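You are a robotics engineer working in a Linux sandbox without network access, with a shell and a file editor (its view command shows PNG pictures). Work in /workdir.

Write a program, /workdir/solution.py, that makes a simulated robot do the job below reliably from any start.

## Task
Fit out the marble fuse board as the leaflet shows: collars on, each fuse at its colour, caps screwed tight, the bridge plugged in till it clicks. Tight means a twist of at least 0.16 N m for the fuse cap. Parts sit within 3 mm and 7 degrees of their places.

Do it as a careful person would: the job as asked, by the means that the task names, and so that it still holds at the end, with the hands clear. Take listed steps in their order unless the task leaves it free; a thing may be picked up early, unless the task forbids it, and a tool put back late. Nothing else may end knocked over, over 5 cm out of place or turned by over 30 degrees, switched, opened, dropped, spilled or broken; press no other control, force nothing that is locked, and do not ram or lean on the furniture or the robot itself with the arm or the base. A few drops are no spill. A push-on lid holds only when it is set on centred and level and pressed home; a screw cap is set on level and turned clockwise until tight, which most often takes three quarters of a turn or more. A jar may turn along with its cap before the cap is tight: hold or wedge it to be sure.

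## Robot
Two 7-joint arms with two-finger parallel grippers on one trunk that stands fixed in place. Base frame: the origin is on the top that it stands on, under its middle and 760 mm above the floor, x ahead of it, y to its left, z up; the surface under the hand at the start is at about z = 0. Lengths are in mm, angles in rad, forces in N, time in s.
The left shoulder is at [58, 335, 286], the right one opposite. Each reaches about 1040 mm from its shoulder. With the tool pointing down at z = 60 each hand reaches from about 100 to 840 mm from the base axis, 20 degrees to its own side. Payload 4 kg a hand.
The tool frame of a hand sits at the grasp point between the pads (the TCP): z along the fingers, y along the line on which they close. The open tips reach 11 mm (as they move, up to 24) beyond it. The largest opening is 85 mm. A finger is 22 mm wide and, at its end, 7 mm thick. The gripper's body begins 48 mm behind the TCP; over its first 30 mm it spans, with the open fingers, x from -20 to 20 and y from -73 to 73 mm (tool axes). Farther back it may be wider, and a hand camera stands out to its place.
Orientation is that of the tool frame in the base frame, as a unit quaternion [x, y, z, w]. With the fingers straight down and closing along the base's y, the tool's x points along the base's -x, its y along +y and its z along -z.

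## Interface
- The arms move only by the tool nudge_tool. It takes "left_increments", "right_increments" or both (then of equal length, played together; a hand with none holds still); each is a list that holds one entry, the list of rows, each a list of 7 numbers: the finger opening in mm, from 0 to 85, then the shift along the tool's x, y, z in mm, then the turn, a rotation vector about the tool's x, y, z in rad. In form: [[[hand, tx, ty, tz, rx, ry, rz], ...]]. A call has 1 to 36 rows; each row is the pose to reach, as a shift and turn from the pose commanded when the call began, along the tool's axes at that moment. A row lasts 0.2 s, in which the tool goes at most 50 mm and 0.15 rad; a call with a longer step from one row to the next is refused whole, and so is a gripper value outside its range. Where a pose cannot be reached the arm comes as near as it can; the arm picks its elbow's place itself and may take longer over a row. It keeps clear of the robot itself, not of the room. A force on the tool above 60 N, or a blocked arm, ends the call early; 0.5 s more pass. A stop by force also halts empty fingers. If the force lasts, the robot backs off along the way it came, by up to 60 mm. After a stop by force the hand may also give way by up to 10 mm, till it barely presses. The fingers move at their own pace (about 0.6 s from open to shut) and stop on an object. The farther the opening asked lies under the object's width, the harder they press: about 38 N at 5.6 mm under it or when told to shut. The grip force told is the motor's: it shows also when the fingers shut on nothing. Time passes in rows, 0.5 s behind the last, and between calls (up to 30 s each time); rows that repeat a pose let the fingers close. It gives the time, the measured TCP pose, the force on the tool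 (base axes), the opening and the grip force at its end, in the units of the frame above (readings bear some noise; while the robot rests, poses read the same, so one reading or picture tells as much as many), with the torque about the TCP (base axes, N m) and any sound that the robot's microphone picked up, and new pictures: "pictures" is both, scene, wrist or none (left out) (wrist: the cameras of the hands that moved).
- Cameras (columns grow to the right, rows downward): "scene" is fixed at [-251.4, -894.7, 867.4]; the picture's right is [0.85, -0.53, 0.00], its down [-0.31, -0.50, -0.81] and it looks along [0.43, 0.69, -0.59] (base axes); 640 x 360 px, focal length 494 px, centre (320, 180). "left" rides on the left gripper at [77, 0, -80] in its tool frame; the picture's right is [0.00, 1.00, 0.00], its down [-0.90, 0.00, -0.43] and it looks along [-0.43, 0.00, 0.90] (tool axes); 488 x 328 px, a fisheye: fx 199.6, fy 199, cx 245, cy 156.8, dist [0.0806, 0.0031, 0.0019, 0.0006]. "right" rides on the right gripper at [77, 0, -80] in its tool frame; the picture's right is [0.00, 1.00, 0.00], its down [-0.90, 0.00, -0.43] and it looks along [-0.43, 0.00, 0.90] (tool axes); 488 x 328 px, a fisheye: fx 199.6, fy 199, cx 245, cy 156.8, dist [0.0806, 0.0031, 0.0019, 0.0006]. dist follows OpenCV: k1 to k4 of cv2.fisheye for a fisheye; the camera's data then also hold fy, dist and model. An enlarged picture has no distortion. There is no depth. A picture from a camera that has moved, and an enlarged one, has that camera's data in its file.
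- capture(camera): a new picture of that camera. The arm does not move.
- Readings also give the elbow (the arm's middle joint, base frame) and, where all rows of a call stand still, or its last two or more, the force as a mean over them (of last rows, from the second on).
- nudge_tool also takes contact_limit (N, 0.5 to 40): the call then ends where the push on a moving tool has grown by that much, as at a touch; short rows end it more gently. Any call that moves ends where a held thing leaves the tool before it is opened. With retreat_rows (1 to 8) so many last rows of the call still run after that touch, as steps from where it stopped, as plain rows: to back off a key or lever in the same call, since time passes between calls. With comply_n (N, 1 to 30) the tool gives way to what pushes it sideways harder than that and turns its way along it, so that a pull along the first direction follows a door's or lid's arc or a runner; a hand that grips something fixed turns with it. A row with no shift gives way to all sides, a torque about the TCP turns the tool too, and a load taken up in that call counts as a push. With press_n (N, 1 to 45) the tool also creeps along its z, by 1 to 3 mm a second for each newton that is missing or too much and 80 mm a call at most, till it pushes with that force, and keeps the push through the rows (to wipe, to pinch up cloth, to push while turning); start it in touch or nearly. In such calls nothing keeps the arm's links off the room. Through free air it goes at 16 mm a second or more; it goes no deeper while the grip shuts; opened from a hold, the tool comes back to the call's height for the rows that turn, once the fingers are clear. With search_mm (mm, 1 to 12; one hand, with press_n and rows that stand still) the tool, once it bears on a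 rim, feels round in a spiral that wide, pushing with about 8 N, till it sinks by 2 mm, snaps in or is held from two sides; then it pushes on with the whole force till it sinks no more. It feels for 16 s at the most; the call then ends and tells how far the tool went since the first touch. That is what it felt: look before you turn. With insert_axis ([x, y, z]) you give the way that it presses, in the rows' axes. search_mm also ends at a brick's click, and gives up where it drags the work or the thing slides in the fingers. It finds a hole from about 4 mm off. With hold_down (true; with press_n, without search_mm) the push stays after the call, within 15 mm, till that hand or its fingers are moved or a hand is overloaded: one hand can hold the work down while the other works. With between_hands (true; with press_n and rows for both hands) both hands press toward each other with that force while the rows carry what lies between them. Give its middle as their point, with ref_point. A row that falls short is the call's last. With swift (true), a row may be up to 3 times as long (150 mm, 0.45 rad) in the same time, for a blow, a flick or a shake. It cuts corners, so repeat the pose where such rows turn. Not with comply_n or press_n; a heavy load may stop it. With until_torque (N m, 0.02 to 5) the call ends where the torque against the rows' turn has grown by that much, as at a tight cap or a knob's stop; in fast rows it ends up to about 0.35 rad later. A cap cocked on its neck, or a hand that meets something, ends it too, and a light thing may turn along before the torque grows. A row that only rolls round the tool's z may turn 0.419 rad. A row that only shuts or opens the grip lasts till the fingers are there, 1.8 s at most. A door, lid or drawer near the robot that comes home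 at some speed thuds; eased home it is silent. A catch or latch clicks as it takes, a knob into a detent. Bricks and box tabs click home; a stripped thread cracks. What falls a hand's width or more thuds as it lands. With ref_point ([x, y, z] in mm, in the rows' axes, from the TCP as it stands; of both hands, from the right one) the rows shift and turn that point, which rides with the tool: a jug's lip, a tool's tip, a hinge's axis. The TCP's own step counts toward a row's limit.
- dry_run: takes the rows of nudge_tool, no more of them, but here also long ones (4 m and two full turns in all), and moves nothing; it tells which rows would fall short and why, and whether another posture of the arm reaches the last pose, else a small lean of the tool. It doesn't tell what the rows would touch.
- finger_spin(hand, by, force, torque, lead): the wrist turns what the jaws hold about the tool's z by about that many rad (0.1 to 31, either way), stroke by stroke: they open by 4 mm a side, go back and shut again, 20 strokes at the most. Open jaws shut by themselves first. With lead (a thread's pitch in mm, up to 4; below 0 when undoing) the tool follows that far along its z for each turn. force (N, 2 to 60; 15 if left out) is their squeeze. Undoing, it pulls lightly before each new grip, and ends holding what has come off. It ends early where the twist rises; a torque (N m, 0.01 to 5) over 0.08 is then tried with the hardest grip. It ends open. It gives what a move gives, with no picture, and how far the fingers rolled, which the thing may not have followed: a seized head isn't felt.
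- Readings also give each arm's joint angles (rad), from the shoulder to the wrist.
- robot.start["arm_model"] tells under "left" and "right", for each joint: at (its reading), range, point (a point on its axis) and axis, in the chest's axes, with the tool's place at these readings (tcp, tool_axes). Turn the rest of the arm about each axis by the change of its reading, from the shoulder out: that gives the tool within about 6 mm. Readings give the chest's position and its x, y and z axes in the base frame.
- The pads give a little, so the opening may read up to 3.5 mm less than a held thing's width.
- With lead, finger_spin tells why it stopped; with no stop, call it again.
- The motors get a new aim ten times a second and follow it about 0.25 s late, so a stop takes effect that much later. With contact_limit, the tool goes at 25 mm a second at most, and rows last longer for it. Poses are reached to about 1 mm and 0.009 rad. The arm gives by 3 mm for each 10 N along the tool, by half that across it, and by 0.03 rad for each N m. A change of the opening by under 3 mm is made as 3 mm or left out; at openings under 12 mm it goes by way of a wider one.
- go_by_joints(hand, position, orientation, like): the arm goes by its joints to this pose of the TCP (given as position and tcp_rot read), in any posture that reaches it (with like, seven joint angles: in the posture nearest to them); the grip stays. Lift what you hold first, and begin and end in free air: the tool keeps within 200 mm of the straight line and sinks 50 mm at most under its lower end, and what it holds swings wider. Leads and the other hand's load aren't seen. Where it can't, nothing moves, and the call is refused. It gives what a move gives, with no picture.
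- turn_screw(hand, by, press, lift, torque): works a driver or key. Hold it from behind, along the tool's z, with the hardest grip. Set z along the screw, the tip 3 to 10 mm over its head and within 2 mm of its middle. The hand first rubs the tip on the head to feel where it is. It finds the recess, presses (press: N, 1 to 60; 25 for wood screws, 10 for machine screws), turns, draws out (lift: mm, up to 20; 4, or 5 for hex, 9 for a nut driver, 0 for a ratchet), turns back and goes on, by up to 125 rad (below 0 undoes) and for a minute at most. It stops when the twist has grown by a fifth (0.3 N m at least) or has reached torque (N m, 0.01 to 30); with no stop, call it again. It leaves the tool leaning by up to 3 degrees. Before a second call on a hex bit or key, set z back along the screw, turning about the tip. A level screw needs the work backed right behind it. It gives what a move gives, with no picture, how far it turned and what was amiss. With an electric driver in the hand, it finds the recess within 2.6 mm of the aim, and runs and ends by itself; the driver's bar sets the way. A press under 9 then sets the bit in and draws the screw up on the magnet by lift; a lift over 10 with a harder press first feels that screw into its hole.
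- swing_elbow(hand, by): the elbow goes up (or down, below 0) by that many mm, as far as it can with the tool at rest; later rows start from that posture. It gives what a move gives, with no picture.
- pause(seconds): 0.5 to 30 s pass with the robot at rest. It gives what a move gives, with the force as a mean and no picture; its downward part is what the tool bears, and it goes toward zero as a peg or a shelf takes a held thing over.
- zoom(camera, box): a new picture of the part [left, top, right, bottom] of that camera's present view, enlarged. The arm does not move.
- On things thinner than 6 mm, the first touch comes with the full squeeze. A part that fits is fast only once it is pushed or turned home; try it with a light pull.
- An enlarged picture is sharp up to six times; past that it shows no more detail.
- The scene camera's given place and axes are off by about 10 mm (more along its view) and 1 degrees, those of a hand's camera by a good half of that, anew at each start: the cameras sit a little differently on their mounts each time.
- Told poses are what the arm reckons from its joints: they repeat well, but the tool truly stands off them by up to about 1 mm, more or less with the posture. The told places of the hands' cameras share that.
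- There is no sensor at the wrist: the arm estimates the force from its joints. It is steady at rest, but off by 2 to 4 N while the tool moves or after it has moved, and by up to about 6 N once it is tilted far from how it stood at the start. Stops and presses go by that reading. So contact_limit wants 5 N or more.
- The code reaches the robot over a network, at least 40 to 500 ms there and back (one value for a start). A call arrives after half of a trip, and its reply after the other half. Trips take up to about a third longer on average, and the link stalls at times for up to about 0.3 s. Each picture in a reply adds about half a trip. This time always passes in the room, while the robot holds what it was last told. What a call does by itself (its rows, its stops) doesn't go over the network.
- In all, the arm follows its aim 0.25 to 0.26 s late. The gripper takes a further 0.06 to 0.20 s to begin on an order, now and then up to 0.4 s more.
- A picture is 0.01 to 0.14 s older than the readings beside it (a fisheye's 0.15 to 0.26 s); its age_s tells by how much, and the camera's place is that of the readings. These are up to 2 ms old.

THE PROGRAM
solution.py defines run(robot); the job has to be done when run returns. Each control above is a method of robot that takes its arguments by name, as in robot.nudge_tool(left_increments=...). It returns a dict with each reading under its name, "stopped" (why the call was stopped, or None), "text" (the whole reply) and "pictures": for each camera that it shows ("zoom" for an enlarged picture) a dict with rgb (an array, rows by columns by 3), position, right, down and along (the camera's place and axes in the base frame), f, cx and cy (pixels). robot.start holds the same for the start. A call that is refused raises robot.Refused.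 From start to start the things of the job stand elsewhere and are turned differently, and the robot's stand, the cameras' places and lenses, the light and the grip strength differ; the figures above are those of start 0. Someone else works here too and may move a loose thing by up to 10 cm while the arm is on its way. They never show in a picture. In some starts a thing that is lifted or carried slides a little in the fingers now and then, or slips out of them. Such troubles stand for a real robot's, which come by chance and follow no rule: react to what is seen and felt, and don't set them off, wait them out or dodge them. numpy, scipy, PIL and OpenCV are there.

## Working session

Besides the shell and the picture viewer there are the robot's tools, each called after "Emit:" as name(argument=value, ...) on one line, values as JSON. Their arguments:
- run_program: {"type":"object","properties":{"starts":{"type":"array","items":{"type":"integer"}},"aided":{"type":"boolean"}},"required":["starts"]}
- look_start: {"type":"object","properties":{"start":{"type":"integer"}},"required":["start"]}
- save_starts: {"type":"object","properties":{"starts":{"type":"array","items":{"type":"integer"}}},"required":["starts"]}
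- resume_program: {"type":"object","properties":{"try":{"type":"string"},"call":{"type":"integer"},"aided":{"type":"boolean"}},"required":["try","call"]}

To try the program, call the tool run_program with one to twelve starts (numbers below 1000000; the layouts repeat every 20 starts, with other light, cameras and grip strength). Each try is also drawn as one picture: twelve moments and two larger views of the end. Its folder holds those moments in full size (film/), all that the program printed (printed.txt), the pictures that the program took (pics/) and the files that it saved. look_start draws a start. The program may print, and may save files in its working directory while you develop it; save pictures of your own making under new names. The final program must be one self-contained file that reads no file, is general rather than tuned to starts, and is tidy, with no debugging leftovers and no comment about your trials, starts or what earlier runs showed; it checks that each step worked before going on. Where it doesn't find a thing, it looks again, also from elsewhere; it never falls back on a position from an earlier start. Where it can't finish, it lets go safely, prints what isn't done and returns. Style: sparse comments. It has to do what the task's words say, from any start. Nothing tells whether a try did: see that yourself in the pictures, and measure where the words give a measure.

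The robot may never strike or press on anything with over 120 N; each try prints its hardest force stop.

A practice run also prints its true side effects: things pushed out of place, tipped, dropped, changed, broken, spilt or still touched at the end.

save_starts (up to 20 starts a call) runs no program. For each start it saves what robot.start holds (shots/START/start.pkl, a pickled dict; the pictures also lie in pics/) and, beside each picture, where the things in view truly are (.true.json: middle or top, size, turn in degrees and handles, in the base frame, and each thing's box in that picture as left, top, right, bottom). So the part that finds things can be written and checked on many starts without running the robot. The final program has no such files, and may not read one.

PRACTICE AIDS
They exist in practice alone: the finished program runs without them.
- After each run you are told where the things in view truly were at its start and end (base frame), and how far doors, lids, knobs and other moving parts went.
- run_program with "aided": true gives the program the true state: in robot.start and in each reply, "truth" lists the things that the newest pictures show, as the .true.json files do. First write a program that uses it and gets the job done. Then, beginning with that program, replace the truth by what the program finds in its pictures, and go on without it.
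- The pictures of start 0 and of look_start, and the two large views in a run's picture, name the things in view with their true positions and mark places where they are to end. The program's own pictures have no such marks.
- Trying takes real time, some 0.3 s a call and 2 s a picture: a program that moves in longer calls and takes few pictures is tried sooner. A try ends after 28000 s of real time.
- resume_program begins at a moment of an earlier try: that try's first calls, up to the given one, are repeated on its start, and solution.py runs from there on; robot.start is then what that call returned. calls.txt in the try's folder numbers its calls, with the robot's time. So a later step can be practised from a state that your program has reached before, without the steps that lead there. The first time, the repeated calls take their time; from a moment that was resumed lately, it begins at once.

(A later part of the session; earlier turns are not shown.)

```bash
cd /workdir && cat dev/mock.py
```

```text
import sys,os,json,pickle,time,copy
os.environ['OMP_NUM_THREADS']=os.environ['OPENBLAS_NUM_THREADS']='1'
for n in 'a_head b_solid b_things b_colours c_see c_find d_arm e_rig f_plan g_job'.split():
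    exec(compile(open(f'/workdir/src/{n}.py').read(),f'/workdir/src/{n}.py','exec'))
np.set_printoptions(suppress=True,precision=2,linewidth=170)
KIND={'socket collar':'collar','fuse cap':'cap','two pin bridge':'bridge','green fuse':'green fuse','red fuse':'red fuse','blue fuse':'blue fuse'}
def tone(l,r,b):
    g=l-(r+b)/3; return (np.exp(np.array([g+r,g,g+b])/100)-12)/200*np.array([185.,172,158])
RGB=np.array([tone(400,10,-10),tone(536,0,0),tone(480,24,-95),tone(365,12,-18),tone(484,-58,-47),tone(492,80,-21),tone(502,-42,46),tone(513,21,-36),tone(486,-24,-8),tone(470,0,0),tone(375,35,-70),tone(440,16,-14)])
def dense(solid):
    pts=[solid.edges[:,:3]]
    for x,y,z0,z1,r0,r1,_,_ in solid.tubes:
        for s in np.linspace(0,1,int((z1-z0)/3)+2):
            a=np.arange(36)*np.pi/18; r=r0+s*(r1-r0); pts.append(np.c_[x+r*np.cos(a),y+r*np.sin(a),0*a+z0+s*(z1-z0)])
    for b in solid.boxes:
        g=np.stack(np.meshgrid(*[np.linspace(b[k],b[k+3],7) for k in range(3)]),-1).reshape(-1,3); pts.append(g)
    return np.concatenate(pts)
DENSE={k:dense(s) for k,s in MODELS.items()}
class Thing:
    def __init__(s,kind,pose): s.kind,s.pose,s.solid,s.by,s.slot,s.turned=kind,pose,MODELS[kind],{},None,0.
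class Mock:
    class Refused(Exception): pass
    def __init__(s,layout,seed=0,slip=0.,mover=0.,shuffle=False,log=False):
        s.rng=np.random.default_rng(seed*20+layout); s.slip,s.mover,s.log=slip,mover,log
        s.start=pickle.load(open(f'/workdir/shots/{layout}/start.pkl','rb')); th={}
        for c in ['scene','right','left']:
            for t in json.load(open(f'/workdir/shots/{layout}/pics/000_{c}.true.json'))['things']: th[t['name'],tuple(t['centre'])]=t
        by={k[0]:t for k,t in th.items()}; flat=lambda t,d=0:shift(*t['centre'][:2])@turn(Z*np.radians(t['yaw']+d))
        x0,y0=np.array(by['coffee mill crank']['centre'][:2])-(340,-254) if 'coffee mill crank' in by else by['fuse rack']['centre'][:2]
        s.board=flat(by['marble fuse board'])
        caps=np.mean([t['centre'] for k,t in th.items() if k[0]=='fuse cap'],0)
        s.plates=[(PLATES[0],flat(by['fuse rack'],90) if 'fuse rack' in by else shift(x0,y0)),(PLATES[1],flat(by['cap board'],90) if 'cap board' in by else shift(x0,y0-520))]
        L=flat(by['fuse board leaflet'],90) if 'fuse board leaflet' in by else shift(x0+320,-300)
        s.obst={'leaflet':(Solid(*[box(OTHER_STUFF,(-97+k*14,97),(-210,210),(k*33,k*33+34)) for k in range(8)],pitch=30),L),
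            'mill':(Solid(box(OTHER_STUFF,(-70,70),(-40,100),(0,180)),box(OTHER_STUFF,(-25,25),(-40,40),(180,280)),pitch=30),shift(x0+340,y0-254)),
            'nut':(Solid(box(OTHER_STUFF,(30,375),(-45,45),(0,25)),box(OTHER_STUFF,(230,375),(-45,45),(0,59)),box(OTHER_STUFF,(305,375),(-15,15),(0,305)),pitch=30),shift(x0,y0+158)),
            'crisper':(Solid(box(OTHER_STUFF,(-35,365),(216,416),(0,173)),pitch=30),shift(x0,y0))}
        s.parts=[]
        for k,t in th.items():
            if k[0] not in KIND: continue
            kind=KIND[k[0]]; so=MODELS[kind]; tilt=np.radians(t['tilt'])
            if kind!='collar' and 1<tilt<2: tilt=np.pi/2
            if kind=='collar': tilt=0
            p=Thing(kind,shift(*t['centre'])@turn(Z*np.radians(t['yaw']))@turn(X*tilt)@shift(0,0,-(so.high[2])/2)); s.parts.append(p)
            if kind=='collar' or tilt>.1: s.rest(p)
        assert len(s.parts)==10,len(s.parts)
        s.arms={h:Arm(s.start,h) for h in HANDS}; s.q={h:s.arms[h].at.copy() for h in HANDS}; s.w=dict.fromkeys(HANDS,85.); s.cmd={h:s.fk(h) for h in HANDS}
        s.mount={}
        for h in HANDS:
            T=shift(*s.start[h+'_position']); T[:3,:3]=Rotation.from_quat(s.start[h+'_tcp_rot']).as_matrix()
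            s.mount[h]=inv(T)@camera_pose(s.start['pictures'][h])@nudged(np.eye(4),s.rng.normal(size=6)*[3.5,3.5,6,.006,.006,.003])
        s.t=0; s.calls=0; s.gaps={}; s.notes=[]; s.cpu=0; s.mark=time.process_time(); s.pics=0; s.moved=False
        if shuffle:
            for p in s.parts:
                if s.rng.random()<shuffle: s.toss(p,p.pose[:3,3],70)
    def note(s,*a):
        s.notes.append(' '.join(map(str,a))); print('   [mock %.0f]'%s.t,*a)
    def fk(s,h): return s.arms[h].forward(s.q[h][None])[2][0]
    def solids(s,but=()): return [(BOARD,s.board),*s.plates,*[(p.solid,p.pose) for p in s.parts if p not in but]]
    def rest(s,p):
        others=[(BOARD,s.board),*s.plates]; pts=apply(p.pose,DENSE[p.kind]); z=-pts[:,2].min()
        while clearance((pts+Z*(z+.3))[None],others)[0]<0.2: z+=1
        p.pose=shift(z=z)@p.pose
    def toss(s,p,at,far,keep=False):
        p.by={}; p.slot=None
        for k in range(400):
            xy=at[:2]+s.rng.normal(size=2)*(far*.5+k*.3); st=stances(p.kind); w=np.array([1/np.sum(np.abs(st[:,2,:3]-a[2,:3]).max(1)<.1) for a in st])
            if p.kind=='bridge': w*=np.where(np.abs(st[:,2,1])>.9,8,np.where(st[:,2,2]>.9,0,1))
            if 'fuse' in p.kind: w*=np.where(st[:,2,2]>.9,0,1)
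            pose=shift(*xy)@turn(Z*s.rng.uniform(0,7))@st[s.rng.choice(len(st),p=w/w.sum())] if not keep else shift(*(xy-p.pose[:2,3]))@p.pose
            pts=apply(pose,DENSE[p.kind]); sc=Scene([]); sc.board=s.board; sc.plates=s.plates; g=sc.ground(pts)
            if np.ptp(g) or g[0]>15 or not 150<xy[0]<440: continue
            z=g[0]-pts[:,2].min()
            if clearance((pts+Z*(z+5))[None],s.solids([p])+list(s.obst.values()))[0]>4.5: p.pose=shift(z=z)@pose; return
        raise RuntimeError('toss')
    def ik(s,h,T,q):
        a=s.arms[h]; q=q.copy()
        for _ in range(14):
            P,A,tool=a.forward(q[None]); e=np.r_[(T[:3,3]-tool[0,:3,3])/300,rotvec(T@inv(tool[0]))]
            if norm(e)<2e-4: return q,True
            J=np.c_[np.cross(A[0],tool[0,:3,3]-P[0])/300,A[0]].T; W=np.ones(7)
            for _ in range(2):
                d=W*(J.T@np.linalg.solve(J*W@J.T+1e-5*np.eye(6),e)); room=np.where(d>0,a.range[:,1]-q,q-a.range[:,0]); W=np.clip(room/.25,1e-4,1)**2
            q=np.clip(q+d/max(1,np.abs(d).max()/.2),*a.range.T)
        return q,norm(e)<.006
    def held(s,h): return [p for p in s.parts if h in p.by and p.slot is None]
    def floor(s,p):
        loc=inv(s.board)@p.pose
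        if loc[2,2]<.98: return None
        for slot in SLOTS:
            off=norm(loc[:2,3]-slot.place)
            if slot.kind.split()[-1]==p.kind.split()[-1] and off<8 and not any(o.slot is slot for o in s.parts):
                if 'fuse' in p.kind and slot.kind!=p.kind: continue
                good=off<{'collar':2,'cap':2,'bridge':-1}.get(p.kind,3.5)
                return slot,(slot.rest if good or loc[2,3]<{'collar':57,'cap':72,'bridge':37}.get(p.kind,34) else {'collar':58.3,'cap':73,'bridge':38}.get(p.kind,36)),off
    def touching(s,h):
        T=s.fk(h); pts=apply(T,hand_model(round(s.w[h])).edges[:,:3]); own=[p for p in s.parts if h in p.by]; o=OTHER[h]
        things=s.solids(own); hit=None
        if pts[:,2].min()<0: hit='table'
        for so,po in things:
            if norm(apply(po,so.middle)-T[:3,3])<so.radius+190 and pts[:,2].min()<apply(po,so.middle)[2]+min(so.radius,60):
                if so.distance(apply(inv(po),pts[(pts[:,2]<330)&(norm(pts-apply(po,so.middle),axis=1)<so.radius+2)])).min(initial=9)<-.2: hit='hand on %s'%([k for k,m in MODELS.items() if m is so] or so.radius)
        bones=s.arms[h].bones(s.q[h][None])[0]
        for name,(so,po) in s.obst.items():
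            g=min(so.distance(apply(inv(po),pts[::3])).min(),so.distance(apply(inv(po),bones[:16])).min()-45); s.gaps[name]=min(s.gaps.get(name,999),g)
            if g<0: hit=name
        To=s.fk(o); ob=s.arms[o].bones(s.q[o][None])[0]
        s.gaps['arms']=min(s.gaps.get('arms',999),least_gap(bones[None,:15],ob)[0]-90,least_gap(ob[None,:15],bones)[0]-90)
        s.gaps['post']=min(s.gaps.get('post',999),least_gap(pts[None],np.array([(x,y,z) for x,y in((60,330),(60,-330),(0,0)) for z in range(0,330,20)],float))[0]-48)
        if norm(To[:3,3]-T[:3,3])<330:
            g=hand_model(round(s.w[o])).distance(apply(inv(To),pts)).min(); s.gaps['hands']=min(s.gaps.get('hands',999),g)
            if g<0: hit='other hand'
        s.gaps['-swivel']=min(s.gaps.get('-swivel',0),-100*abs(s.arms[h].swivel(s.q[h])))
        for p in s.held(h):
            f=s.floor(p); pp=apply(p.pose,DENSE[p.kind])
            if f:
                if p.pose[2,3]<f[1]-.1: hit='seat'
            elif clearance(pp[None],s.solids([p]))[0]<-.3 and p.pose[2,3]<=getattr(p,'lastz',-999)+1e-3 and not (getattr(p,'z0',None) is not None and norm(p.pose[:2,3]-p.z0[:2])<2.5 and p.pose[2,3]>p.z0[2]-.6): hit='load'
            p.lastz=p.pose[2,3]
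        return hit
    def carry(s,h):
        for p in s.held(h):
            if len(p.by)==1: p.pose=s.fk(h)@p.by[h]
    def jaws(s,h,want):
        T=s.fk(h); own=[p for p in s.parts if h in p.by]
        if own and want<=s.w[h]+.5: return
        for p in own:
            del p.by[h]
            if not p.by and p.slot is None:
                f=s.floor(p)
                if f and f[1]==f[0].rest and (p.kind!='bridge' or p.pose[2,3]<27):
                    p.slot=f[0]; p.pose=s.board@f[0].seat(f[1])
                    if s.log: s.note('seated',f[0].name,'off %.1f'%f[2])
                else:
                    low=clearance(apply(p.pose,DENSE[p.kind])[None],s.solids([p]))[0]; s.note('let go of',p.kind,'gap %.0f'%low,p.pose[:3,3].round())
                    if low>3 or abs(p.pose[2,:3]).max()<.97 or p.kind=='bridge' and p.pose[2,2]>.9 and p.pose[2,3]<11: s.toss(p,p.pose[:3,3],30)
            for o in p.by: p.by[o]=inv(s.fk(o))@p.pose
        if want<s.w[h]:
            for p in s.parts:
                if norm(p.pose[:3,3]-T[:3,3])>110: continue
                loc=apply(inv(T)@p.pose,DENSE[p.kind]); tip=tip_reach(min(s.w[h],GRIPS[p.kind.split()[-1]][0][-1]))
                loc=loc[(np.abs(loc[:,0])<11)&(loc[:,2]<tip)&(loc[:,2]>tip-37)&(np.abs(loc[:,1])<s.w[h]/2+1)]
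                if len(loc)>3 and np.ptp(loc[:,1])>want:
                    hold=inv(T)@p.pose
                    if p.slot is None and not p.by:
                        c=shift(*apply(hold,p.solid.middle)); ax=hold[:3,np.abs(hold[1,:3]).argmax()] if p.kind=='bridge' else np.cross(np.cross(hold[:3,2],Y),hold[:3,2])
                        hold=shift(y=-c[1,3])@nudged(c,np.r_[0,0,0,np.cross(unit(ax)*np.sign(ax[1]),Y)])@hold; p.pose=T@hold
                    elif p.slot is not None and s.log: s.note('regrip off',apply(hold,p.solid.middle)[:2].round(1))
                    p.z0=p.pose[:3,3].copy(); p.lastz=-999; p.by[h]=hold; s.w[h]=float(np.ptp(loc[:,1])); return
        s.w[h]=want
    def reply(s,stopped=None,text=''):
        r={'stopped':stopped,'text':text,'t':s.t,'pictures':{}}
        for h in HANDS:
            T=s.fk(h); r.update({h+'_position':T[:3,3].round(1).tolist(),h+'_tcp_rot':Rotation.from_matrix(T[:3,:3]).as_quat().round(3).tolist(),h+'_joint angles':s.q[h].round(3).tolist(),h+'_width':s.w[h],h+'_force':[0,0,0],h+'_torque':[0,0,0]})
        s.mark=time.process_time(); return r
    def enter(s,name,dt):
        c=time.process_time()-s.mark; s.cpu+=c; s.t+=c+dt; s.calls+=1
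        if s.log and name!='zoom': print('      %.1f'%s.t,name,'cpu %.1f'%c)
    def nudge_tool(s,left_increments=None,right_increments=None,contact_limit=None,press_n=None,search_mm=None,insert_axis=None,until_torque=None):
        R={h:np.array(r[0]) for h,r in zip(HANDS,(left_increments,right_increments)) if r}; n=len(next(iter(R.values())))
        s.enter('nudge %s %d %s'%(list(R),n,contact_limit or press_n or ''),.7)
        paths={}
        for h,r in R.items():
            assert len(r)==n and 1<=n<=36 and r[:,0].min()>=0 and r[:,0].max()<=85
            P=np.array([np.eye(4)]+[shift(*x[1:4])@turn(x[4:]) for x in r]); far,ang=apart(P[:-1],P[1:]); d=np.diff(np.r_[np.zeros((1,6)),r[:,1:]],axis=0)
            if far.max()>50 or np.any(ang>np.where(np.abs(d[:,:5]).max(1)<1e-6,.419,.15)): raise s.Refused('step too long')
            paths[h]=s.cmd[h]@P
        if press_n:
            h=next(iter(R)); s.t+=4
            for p in s.held(h):
                f=s.floor(p)
                if f and f[2]<(search_mm or 0)+1:
                    goal=s.board@f[0].seat(f[0].rest); s.note('search',p.kind,'off %.1f'%f[2]); s.cmd[h]=shift(*(goal-p.pose)[:3,3])@s.fk(h); s.q[h]=s.ik(h,s.cmd[h],s.q[h])[0]; s.carry(h)
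                    return s.reply('it sank and bears again','heard: snap')
            return s.reply()
        text=''
        for k in range(n):
            for h in R:
                w0=s.w[h]; s.jaws(h,R[h][k,0]); a,b=paths[h][k],paths[h][k+1]; far,ang=apart(a,b)
                s.t+=(max(.2,far/25 if contact_limit else 0)+.4*(abs(w0-s.w[h])>2 and far<.01))/len(R)
                if far<1e-6 and ang<1e-6: continue
                m=int(np.ceil(max(far/(1. if contact_limit else 12),ang/.14)+1e-6)); d=inv(a)@b
                for j in range(1,m+1):
                    T=a@shift(*d[:3,3]*j/m)@turn(rotvec(d)*j/m); q0=s.q[h]; s.q[h],ok=s.ik(h,T,q0); s.carry(h); s.cmd[h]=T if ok else s.fk(h)
                    if not ok and not text: text='out of reach'; s.note('short',h,T[:3,3].round(),s.q[h])
                    for p in s.parts:
                        if h in p.by and p.slot is not None and p.kind=='cap':
                            p.turned=min(18.85,p.turned+rotvec(d)[2]/m); p.pose=s.board@p.slot.seat(59-11*p.turned/18.85)
                            if d[2,3]<-3: s.note('PULLS CAP')
                    hit=s.touching(h)
                    if hit:
                        s.q[h]=q0; s.carry(h); s.cmd[h]=s.fk(h)
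                        if contact_limit:
                            if hit!='seat': s.note('touch',hit)
                            return s.reply('in row: the force on the tool changed by as much as was asked')
                        s.note('CRASH',h,hit,T[:3,3].round()); return s.reply('the force on the tool passed its limit')
                for p in s.held(h):
                    if len(p.by)==1 and far>15 and s.rng.random()<s.slip:
                        if s.rng.random()<.5:
                            s.note('slips out',p.kind); s.toss(p,p.pose[:3,3],60); s.w[h]=0.; s.cmd[h]=s.fk(h); return s.reply('the held thing left the tool')
                        p.by[h]=inv(s.fk(h))@shift(z=-s.rng.uniform(1,4))@s.fk(h)@nudged(shift(z=15),np.r_[0,0,0,0,s.rng.normal()*.1,0])@p.by[h]; s.note('slides',p.kind)
                if s.mover and not s.moved and not s.held(h) and far>15:
                    near=[p for p in s.parts if p.slot is None and not p.by and norm(p.pose[:3,3]-s.fk(h)[:3,3])<130]
                    if near and s.rng.random()<s.mover: s.moved=True; p=min(near,key=lambda p:norm(p.pose[:3,3]-s.fk(h)[:3,3])); s.toss(p,p.pose[:3,3],100,True); s.note('moved',p.kind,p.pose[:3,3].round())
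        return s.reply(None,text)
    def dry_run(s,left_increments=None,right_increments=None):
        s.enter('dry',.2); h='left' if left_increments else 'right'; q=s.q[h]; ok=True
        for x in np.array((left_increments or right_increments)[0]):
            q,o=s.ik(h,s.cmd[h]@shift(*x[1:4])@turn(x[4:]),q); ok&=o
        s.mark=time.process_time(); return {'text':'every row is in reach' if ok else 'hand would fall short'}
    def go_by_joints(s,hand,position,orientation,like):
        T=shift(*position); T[:3,:3]=Rotation.from_quat(orientation).as_matrix(); q,ok=s.ik(hand,T,np.array(like)); q0=s.q[hand]
        s.enter('joints',np.abs(q-q0).max()/.33+1); s.note('go_by_joints',hand,'%.2f'%np.abs(q-q0).max())
        if not ok: raise s.Refused('no posture')
        for u in np.linspace(0,1,12):
            s.q[hand]=q0+u*(q-q0); s.carry(hand); hit=s.touching(hand)
            if hit: s.note('CRASH joints',hit)
        s.cmd[hand]=s.fk(hand); return s.reply()
    def swing_elbow(s,hand,by):
        s.enter('swing',1+abs(by)/60); a=s.arms[hand]; q=s.q[hand]; sw=a.swivel(q); z=a.forward(q[None])[0][0,3,2]+by; T=s.fk(hand)
        for k in range(40):
            sw*=.93; q=a.solve(T[None],np.array([sw]),q[None])[0][0]
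            if a.forward(q[None])[0][0,3,2]>z: break
        s.q[hand]=s.ik(hand,T,q)[0]; s.swings=getattr(s,'swings',0)+1; return s.reply()
    def finger_spin(s,hand,by,force,torque,lead):
        s.enter('spin',15); s.jaws(hand,0); stop=None
        for p in s.parts:
            if hand in p.by and p.slot is not None:
                if p.turned+by>=18.85: stop='the twist at the wrist rose to the torque asked for'; p.tight=True
                p.turned=min(18.85,p.turned+by); p.pose=s.board@p.slot.seat(59-11*p.turned/18.85)
        s.jaws(hand,56); return s.reply(stop)
    def zoom(s,camera,box):
        s.enter('zoom',.3); s.pics+=1; L=s.start['pictures'][camera]; b=np.array(box,float); assert b.min()>=0 and b[2]<=488 and b[3]<=328
        c=np.array([[b[0],(b[1]+b[3])/2],[b[2],(b[1]+b[3])/2],[(b[0]+b[2])/2,b[1]],[(b[0]+b[2])/2,b[3]]])-(L['cx'],L['cy']); r=norm(c,axis=1)/L['f']; t=r/(1+.08*r*r); u=unit(c)*np.tan(t)[:,None]
        lo,hi=u.min(0),u.max(0); f=488/(hi-lo).max(); cx,cy=244-(lo+hi)/2*f; N=330
        g=(np.stack(np.meshgrid(np.arange(N),np.arange(N)),-1).reshape(-1,2)+.5)*488/N; C=s.fk(camera)@s.mount[camera]
        rays=unit(np.c_[(g-(cx,cy))/f,np.ones(len(g))])@C[:3,:3].T
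        things=s.solids()+[(hand_model(round(s.w[h])),s.fk(h)) for h in HANDS]+list(s.obst.values())
        far,stuff,which=cast_all(things,C[:3,3],rays); stuff[which<0]=TABLE; far=np.where(which<0,-C[2,3]/np.minimum(rays[:,2],-1e-3),far)
        P=(C[:3,3]+far[:,None]*rays).reshape(N,N,3); nz=np.abs(unit(np.cross(np.gradient(P,axis=0),np.gradient(P,axis=1)))[...,2])
        im=RGB[stuff].reshape(N,N,3)*(.72+.28*cv2.medianBlur(nz.astype(np.float32),3))[...,None]
        blk=((stuff==WOOD).reshape(N,N)&(P[...,2]>10.5)); im[blk]*=(1,.88,.8)
        im=cv2.GaussianBlur(cv2.resize(im.astype(np.float32),(488,488)),(0,0),.7)+s.rng.normal(size=(488,488,3))*2
        im=np.clip(im,0,255).astype(np.uint8); s.mark=time.process_time()
        if s.log: cv2.imwrite('/workdir/pics/mock%03d.png'%s.pics,im[...,::-1])
        return {'pictures':{'zoom':dict(rgb=im,f=f,cx=cx,cy=cy)}}
    def report(s):
        ok=all(p.slot is not None and (p.kind!='cap' or getattr(p,'tight',0)) for p in s.parts)
        print('RESULT',ok,'t %.0f cpu %.0f calls %d pics %d swings %d'%(s.t,s.cpu,s.calls,s.pics,getattr(s,'swings',0)),{k:round(float(v)) for k,v in s.gaps.items()},flush=True)
if __name__=='__main__':
    import faulthandler,signal; faulthandler.register(signal.SIGUSR1)
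    opts=eval('dict(%s)'%(sys.argv[2] if len(sys.argv)>2 else ''))
    for layout in eval(sys.argv[1]):
        print('=== layout',layout,flush=True); m=Mock(layout,**opts)
        try: run(m)
        except Exception:
            import traceback; traceback.print_exc(file=sys.stdout)
        m.report()
```

```bash
cd /workdir && cat dev/rec.py dev/hooks.py dev/events.py dev/load.py; cat /tmp/d2.py; ls runs runs/* | head -80
```

```text
import pickle,sys,glob,os,re,time
os.environ['OMP_NUM_THREADS']=os.environ['OPENBLAS_NUM_THREADS']='1'
def load_prog(path=None):
    if path: exec(compile(open(path).read(),path,'exec'),globals())
    else:
        for n in 'a_head b_solid b_things b_colours c_see c_find d_arm e_rig f_plan g_job'.split():
            exec(compile(open(f'/workdir/src/{n}.py').read(),f'/workdir/src/{n}.py','exec'),globals())
    np.set_printoptions(suppress=True,precision=2,linewidth=200)
def rundir(n): return sorted(glob.glob('/workdir/runs/*_start%s'%n))[-1] if '_' not in str(n) else '/workdir/runs/'+n
def records(n):
    f=open(rundir(n)+'/calls.pkl','rb'); start=pickle.load(f); R=[]
    while True:
        try: R.append(pickle.load(f))
        except EOFError: return start,R
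def pose_of(r,h):
    T=shift(*r[h+'_position']); T[:3,:3]=Rotation.from_quat(r[h+'_tcp_rot']).as_matrix(); return T
def mont(ims,cols,out='/workdir/pics/m.png',sc=1):
    ims=[cv2.resize(i,None,fx=sc,fy=sc,interpolation=cv2.INTER_AREA if sc<1 else cv2.INTER_CUBIC) for i in ims]
    H=max(i.shape[0] for i in ims); W=max(i.shape[1] for i in ims)
    M=np.zeros(((len(ims)+cols-1)//cols*H,cols*W,3),np.uint8)
    for k,i in enumerate(ims): M[k//cols*H:k//cols*H+i.shape[0],k%cols*W:k%cols*W+i.shape[1]]=i
    cv2.imwrite(out,M[...,::-1])
def line(k,rec,arms,prev):
    name,kw,r,st,real=rec
    where='<'.join(s.split(':')[0] for s in st if s.split(':')[0] not in('call','rows','play','line','in_reach','persist','<genexpr>','run','<listcomp>','<module>','fill'))[:38]
    if isinstance(r,str): return '%3d %s %s REFUSED %s'%(k,name,where,r)
    hs=[h for h in HANDS if h+'_increments' in kw or kw.get('hand')==h or kw.get('camera')==h]
    out='%3d %5.1f %-5s %-38s'%(k,r.get('t',0) or 0,name[:5],where)
    if name=='zoom': return out+hs[0][0]
    if name=='dry_run': return out+r['text'][-150:].replace('\n',' ')
    for h in hs:
        q=np.array(r[h+'_joint angles']); n=len(kw[h+'_increments'][0]) if h+'_increments' in kw else 0
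        out+=' %s n%d %s w%.0f F%s Tz%.2f sw%.2f'%(h[0],n,np.round(r[h+'_position']).astype(int),r[h+'_width'],np.round(r[h+'_force']).astype(int),r[h+'_torque'][2],arms[h].swivel(q))
        if VERB: out+=' q%s'%q.round(1)
    ex=[l for l in r['text'].split('\n') if re.search('heard|short|stopped|rolled|since the first|strokes|elbow went',l)]
    return out+' '+' | '.join(e[:110] for e in ex)
VERB=False
def show(n,a=0,b=9999,pat=None):
    start,R=records(n); arms={h:Arm(start,h) for h in HANDS}
    for k in range(a,min(b,len(R))):
        l=line(k,R[k],arms,None)
        if not pat or re.search(pat,l): print(l)
def zooms(n,ks,cols=4,sc=.8):
    start,R=records(n); ims=[]
    for k in ks:
        if R[k][0]=='zoom':
            im=R[k][2]['pictures']['zoom']['rgb'].copy(); cv2.putText(im,str(k),(5,25),0,.9,(255,255,0),2); ims.append(im)
    mont(ims,cols,sc=sc)
class Stop(BaseException): pass
class Replay:
    class Refused(Exception): pass
    def __init__(s,n,upto=9999): s.start,s.R=records(n); s.k=0; s.upto=upto; s.truth=s.start.get('truth')
    def __getattr__(s,name):
        def call(**kw):
            if s.k>=min(s.upto,len(s.R)): raise Stop()
            rec=s.R[s.k]
            if rec[0]!=name: print('DIVERGED at',s.k,name,rec[0]); raise Stop()
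            s.k+=1
            if isinstance(rec[2],str): raise s.Refused(rec[2])
            s.truth=rec[2].get('truth') or s.truth
            return rec[2]
        return call
def replay(n,upto=9999):
    rb=Replay(n,upto); j=Job(rb); j.end=lambda:None
    try: j.run()
    except Stop: pass
    return j,rb
def draw(v,things,others=(),sc=1.5):
    im=cv2.resize(np.clip(v.rgb*200/v.camera.white,0,255).astype(np.uint8),None,fx=sc,fy=sc,interpolation=cv2.INTER_CUBIC)
    for solid,pose in things:
        e=Edges(v,solid,pose,[o for o in others if o[1] is not pose],1.5)
        if not e.count: continue
        off,w=e.match(pose,0.3)
        for p,ww in zip(e.start,w): cv2.circle(im,tuple(((p+.5)*sc*16-8).astype(int)),20,(0,255,255) if ww>0.4 else (255,0,255),-1,cv2.LINE_AA,4)
    return im
def true_board(truth):
    t=[t for t in truth if t['name']=='marble fuse board']
    return shift(*t[0]['centre'][:2],0)@turn(Z*np.radians(t[0]['yaw'])) if t else None
KIND={'socket collar':'collar','fuse cap':'cap','two pin bridge':'bridge','green fuse':'green fuse','red fuse':'red fuse','blue fuse':'blue fuse'}
if __name__=='__main__':
    load_prog(); VERB='-v' in sys.argv; a=[x for x in sys.argv[1:] if x!='-v']
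    show(a[0],int(a[1]) if len(a)>1 else 0,int(a[2]) if len(a)>2 else 9999,a[3] if len(a)>3 else None)


# ---- development recorder
import pickle as _pickle, time as _time, sys as _sys, traceback as _tb, os as _os
class _Recorder:
    def __init__(s, robot):
        s._r = robot; s.start = robot.start; s.Refused = robot.Refused; s._f = open('calls.pkl', 'wb'); s._t0 = _time.time(); s._t = 0
        _pickle.dump(robot.start, s._f); s._f.flush()
    def __getattr__(s, name):
        def call(**kw):
            if s._t > _LIMIT or _time.time() - s._t0 > _REAL: raise SystemExit('time limit')
            fr = _sys._getframe(1); st = []
            while fr is not None and len(st) < 9:
                st.append('%s:%d' % (fr.f_code.co_name, fr.f_lineno)); fr = fr.f_back
            try: r = getattr(s._r, name)(**kw)
            except s._r.Refused as e:
                _pickle.dump((name, kw, str(e), st, _time.time() - s._t0), s._f); s._f.flush(); raise
            s._t = r.get('t', s._t) or s._t
            _pickle.dump((name, kw, r, st, _time.time() - s._t0), s._f); s._f.flush()
            return r
        return call
_run = run
def run(robot):
    rec = _Recorder(robot)
    open('program.py', 'w').write(_SOURCE)
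    try: _run(rec)
    except SystemExit as e: print('ABORT', e)
    print('sim time %.0f real %.0f' % (rec._t, _time.time() - rec._t0))
exec(open('/workdir/dev/rec.py').read().split("if __name__")[0]); load_prog()
FIX=('marble fuse board','fuse rack','cap board','crisper box','nutcracker','fuse board leaflet','coffee mill')
for n in sys.argv[1:]:
    start,R=records(n); print('==',n); last={}
    for k,rec in enumerate([(0,0,start)]+R):
        r=rec[2]
        if isinstance(r,str): continue
        for t in r.get('truth') or []:
            if t['name'] in FIX:
                v=np.r_[t['centre'],t['yaw']]
                if t['name'] not in last: last[t['name']]=(v,k-1)
                elif np.abs(v-last[t['name']][0]).max()>2.5: print('  ',t['name'],last[t['name']][0],'->',v,'calls',last[t['name']][1],k-1); last[t['name']]=(v,k-1)
                else: last[t['name']]=(last[t['name']][0],k-1)
import pickle,glob,sys,time,os,json
def load_src(*names):
    for n in names: exec(compile(open(f'/workdir/src/{n}.py').read(),n,'exec'),globals())
load_src('a_head','b_solid','b_things','b_colours','c_see','c_find')
np.set_printoptions(suppress=True,precision=2,linewidth=170)
def shots(run):
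    return [pickle.load(open(f,'rb')) for f in sorted(glob.glob(run+'/shot*.pkl'))]
RUNS=sorted(glob.glob('/workdir/runs/00[67]_*'))
RUNS2=['/workdir/runs/009_start35','/workdir/runs/009_start75']
def mont(ims,cols,out='/workdir/pics/m.png',sc=1):
    ims=[cv2.resize(i,None,fx=sc,fy=sc,interpolation=cv2.INTER_AREA if sc<1 else cv2.INTER_CUBIC) for i in ims]
    H=max(i.shape[0] for i in ims); W=max(i.shape[1] for i in ims)
    M=np.zeros(((len(ims)+cols-1)//cols*H,cols*W,3),np.uint8)
    for k,i in enumerate(ims): M[k//cols*H:k//cols*H+i.shape[0],k%cols*W:k%cols*W+i.shape[1]]=i
    cv2.imwrite(out,M[...,::-1])
def views_of(run,cal=True):
    S=shots(run); cams={}
    C=pickle.load(open('/workdir/dev/cal.pkl','rb')) if cal and os.path.exists('/workdir/dev/cal.pkl') else {}
    for s in S:
        h=s['hand']
        if h not in cams:
            cams[h]=Camera(s['mount'])
            if (run,h) in C: cams[h].mount,cams[h].white,_=C[run,h]
        s['view']=View(s['pic'],cams[h],s['tool'],[(hand_model(round(s['width'])),s['tool']),(hand_model(85),s['other'])])
        s['board']=C[run,h][2] if (run,h) in C else None
    return S,cams
def true_board(S):
    t=[t for s in S for t in s['truth'] if t['name']=='marble fuse board'][0]
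    return shift(*t['centre'][:2],0)@turn(Z*np.radians(t['yaw']))
def draw(v,things,others=(),sc=2,crop=None):
    im=cv2.resize(np.clip(v.rgb*200/v.camera.white,0,255).astype(np.uint8),None,fx=sc,fy=sc,interpolation=cv2.INTER_CUBIC)
    allp=[]
    for solid,pose in things:
        e=Edges(v,solid,pose,[o for o in others if o[1] is not pose],1.5)
        if not e.count: continue
        off,w=e.match(pose,0.3); allp.append(e.start)
        for p,o,n,ww in zip(e.start,off,e.normal,w):
            cv2.circle(im,tuple(((p+.5)*sc*16-8).astype(int)),16,(0,255,255) if ww>0.4 else (255,0,255),-1,cv2.LINE_AA,4)
    if crop and allp:
        p=(np.concatenate(allp)+.5)*sc; c=(p.min(0)+p.max(0))/2; r=(p.max(0)-p.min(0)).max()*0.62+4
        im=cv2.resize(cv2.getRectSubPix(im,(int(2*r),int(2*r)),tuple(map(float,c))),(crop,crop),interpolation=cv2.INTER_AREA)
    return im
KIND={'socket collar':'collar','fuse cap':'cap','two pin bridge':'bridge','green fuse':'green fuse','red fuse':'red fuse','blue fuse':'blue fuse'}
HEIGHT={'collar':18,'cap':36,'bridge':42,'green fuse':50,'red fuse':50,'blue fuse':50}
def true_pose(t):
    k=KIND[t['name']]
    if t['tilt']>3 and t['tilt']<177: return None
    return shift(*t['centre'])@turn(Z*np.radians(t['yaw']))@turn(X*np.pi*(t['tilt']>90))@shift(0,0,-HEIGHT[k]/2)
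def true_plates(S):
    out={}
    for s in S:
        for t in s['truth']:
            if t['name'] in('fuse rack','cap board'): out[t['name']]=(PLATES[t['name']=='cap board'],shift(*t['centre'][:2],0)@turn(Z*np.radians(t['yaw']+90)))
    return list(out.values())
def true_parts(s):
    return [(KIND[t['name']],true_pose(t),t) for t in s['truth'] if t['name'] in KIND]
ROBOT=[(ARM_BASE,shift(60,330)),(ARM_BASE,shift(60,-330)),(ARM_BASE,shift(0,0))]
exec(open('/workdir/dev/rec.py').read().split("if __name__")[0]); load_prog('/workdir/runs/010_start102/program.py')
_fit=fit; ims=[]
def fit(solid,pose,views,others,doubt,axes=None,reach=5.,mount_doubt=None):
    p,s=_fit(solid,pose,views,others,doubt,axes,reach,mount_doubt)
    if mount_doubt is not None:
        cam=views[0].camera; d=inv(cam.told)@cam.mount; B=true_board(RB.truth)
        print('  reach',reach,'sup %.2f'%s,'mount',d[:3,3],rotvec(d)*57.3,'board err',(p-B)[:3,3],'%.1f'%(57.3*rotvec(p@inv(B))[2]),'start err',(pose-B)[:3,3],'%.1f'%(57.3*rotvec(pose@inv(B))[2]),'white',cam.white, [round(_fit(solid,p,[v],others,(.01,.01,.01,1e-5,1e-5,1e-5),reach=1.5)[1],2) for v in views])
        if reach==5 and n in('102','109'): ims.extend(draw(v,[(BOARD,p)],sc=1) for v in views)
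    return p,s
for n in '100 101 102 103 104 107 109 112 113 115 118 119'.split():
    print(n); RB=Replay(n,200); j=Job(RB); j.end=lambda:None
    j.take_stock=lambda *a:(_ for _ in ()).throw(Stop())
    try: j.run()
    except Stop: pass
mont(ims,3,sc=.9)
runs:
002_start2
003_start2
004_start2
005_start3
006_start22
006_start26
006_start32
006_start38
007_start23
007_start24
007_start25
007_start28
007_start29
007_start30
007_start33
007_start39
009_start15
009_start35
009_start55
009_start75
010_start100
010_start101
010_start102
010_start103
010_start104
010_start107
010_start109
010_start112
010_start113
010_start115
010_start118
010_start119

runs/002_start2:
pics

runs/003_start2:
calls.txt
film
film.png
pics
printed.txt
solution.py

runs/004_start2:
calls.txt
film
film.png
pics
printed.txt
shot001.pkl
shot002.pkl
shot003.pkl
shot004.pkl
shot005.pkl
shot006.pkl
shot007.pkl
shot008.pkl
shot009.pkl
shot010.pkl
shot011.pkl
shot012.pkl
shot013.pkl
shot014.pkl
shot015.pkl
shot016.pkl
shot017.pkl
shot018.pkl
solution.py

runs/005_start3:
calls.txt
film
film.png
pics
printed.txt
shot001.pkl
shot002.pkl
shot003.pkl
```

View /workdir/runs/010_start119/film.png

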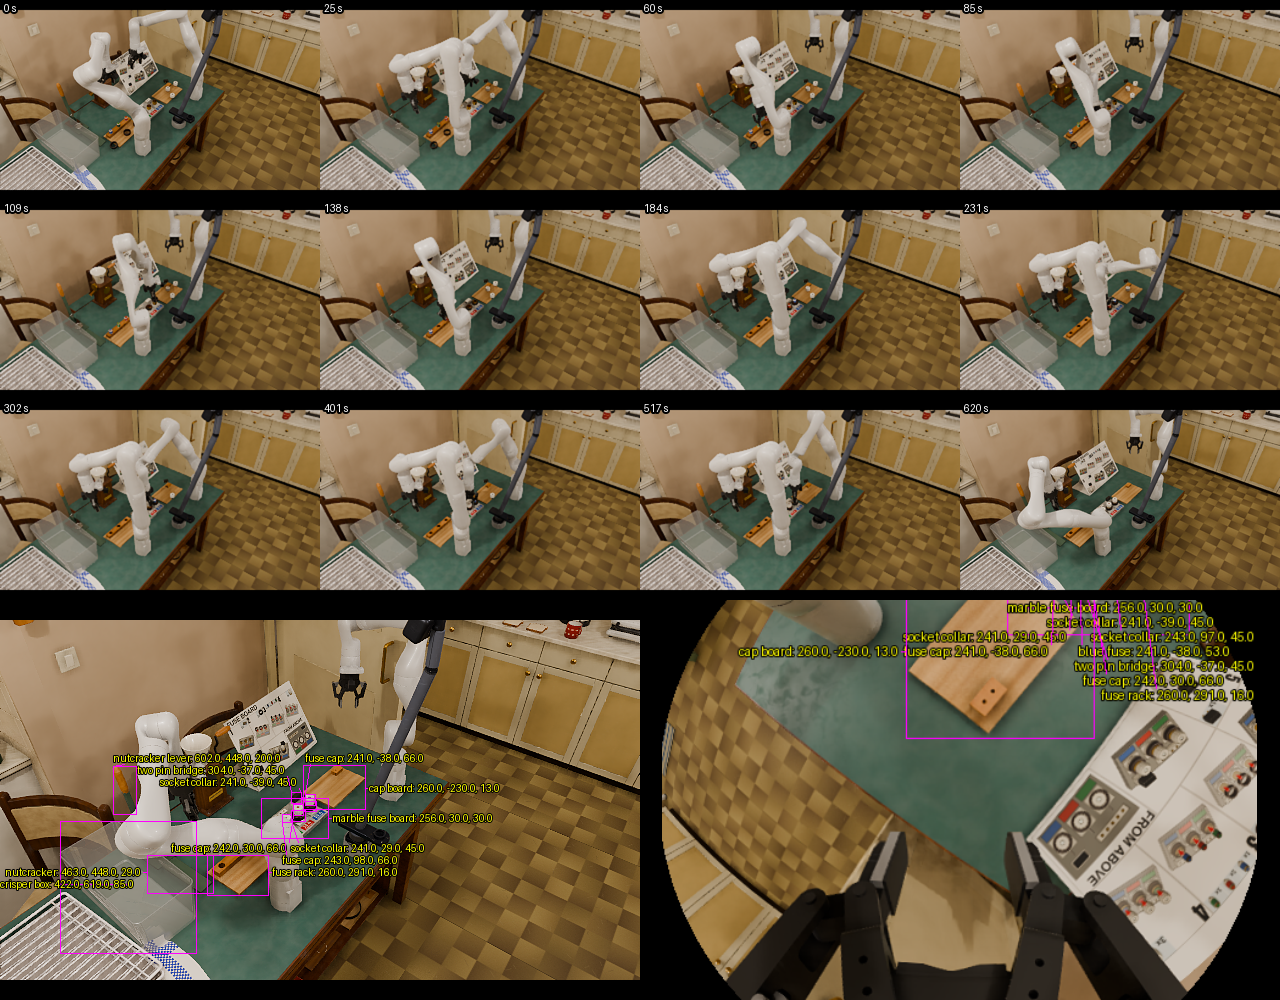

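```bash
cd /workdir && cat runs/010_start104/printed.txt runs/010_start109/printed.txt runs/010_start107/printed.txt; python3 dev/rec.py 107 300 420 | tail -50
```

```text
bridge: no such part is to be found within reach
bridge: no such part is to be found within reach
bridge: no such part is to be found within reach
bridge: no such part is to be found within reach
Not done: bridge
ABORT time limit
sim time 900 real 3861
finding the board: the board does not look as it should
bridge: there is no room to take the part
bridge: there is no room to take the part
bridge: there is no room to take the part
bridge: there is no room to take the part
bridge: there is no room to take the part
bridge: there is no room to take the part
bridge: there is no room to take the part
bridge: there is no room to take the part
Not done: bridge
sim time 732 real 3446
bridge: the arm fell short
The fuse board is fitted out.
sim time 593 real 2985
300   0.0 zoom  look<look<aim<insert                  l
301 553.6 nudge feel<insert                            l n4 [306 -48  72] w18 F[1 0 0] Tz-0.01 sw0.23 stopped in row 4 (left hand): the force on the tool changed by as much as was asked; the commanded pose now li
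302 563.1 nudge press<insert                           l n5 [304 -48  72] w18 F[0 0 2] Tz0.13 sw0.22 the left tool went since the first touch: [-2.1, -0.3, 0.3] | stopped in row 5 (left hand): it sank and bears again, or is held from two sides; the commanded pose is now th
303 580.3 nudge press<insert                           l n5 [303 -47  72] w18 F[13  0  6] Tz0.04 sw0.21 the left tool went since the first touch: [-1.3, 1.6, 0.3]
304 581.7 nudge fingers<release<insert                 l n1 [303 -47  72] w29 F[ 0 -1 -1] Tz0.05 sw0.21 
305 582.7 nudge rise<insert                            l n2 [295 -47 100] w29 F[ 0 -1 -1] Tz-0.14 sw0.22 
306 583.7 nudge rise<withdraw                          l n2 [296 -47 136] w29 F[ 0  0 -1] Tz0.03 sw0.22 
307 587.1 nudge travel<park<go<inspect                 l n12 [328 410 279] w29 F[ 1  0 -1] Tz-0.07 sw0.11 
308 589.9 nudge travel<go<inspect                      r n11 [307 -47 150] w53 F[1 0 0] Tz0.12 sw-0.40 
309   0.0 zoom  look<look<fit_in<height_in<inspect    r
310 593.1 nudge travel<park<end                        r n11 [ 331 -410  280] w53 F[1 1 0] Tz0.26 sw-0.11 
```

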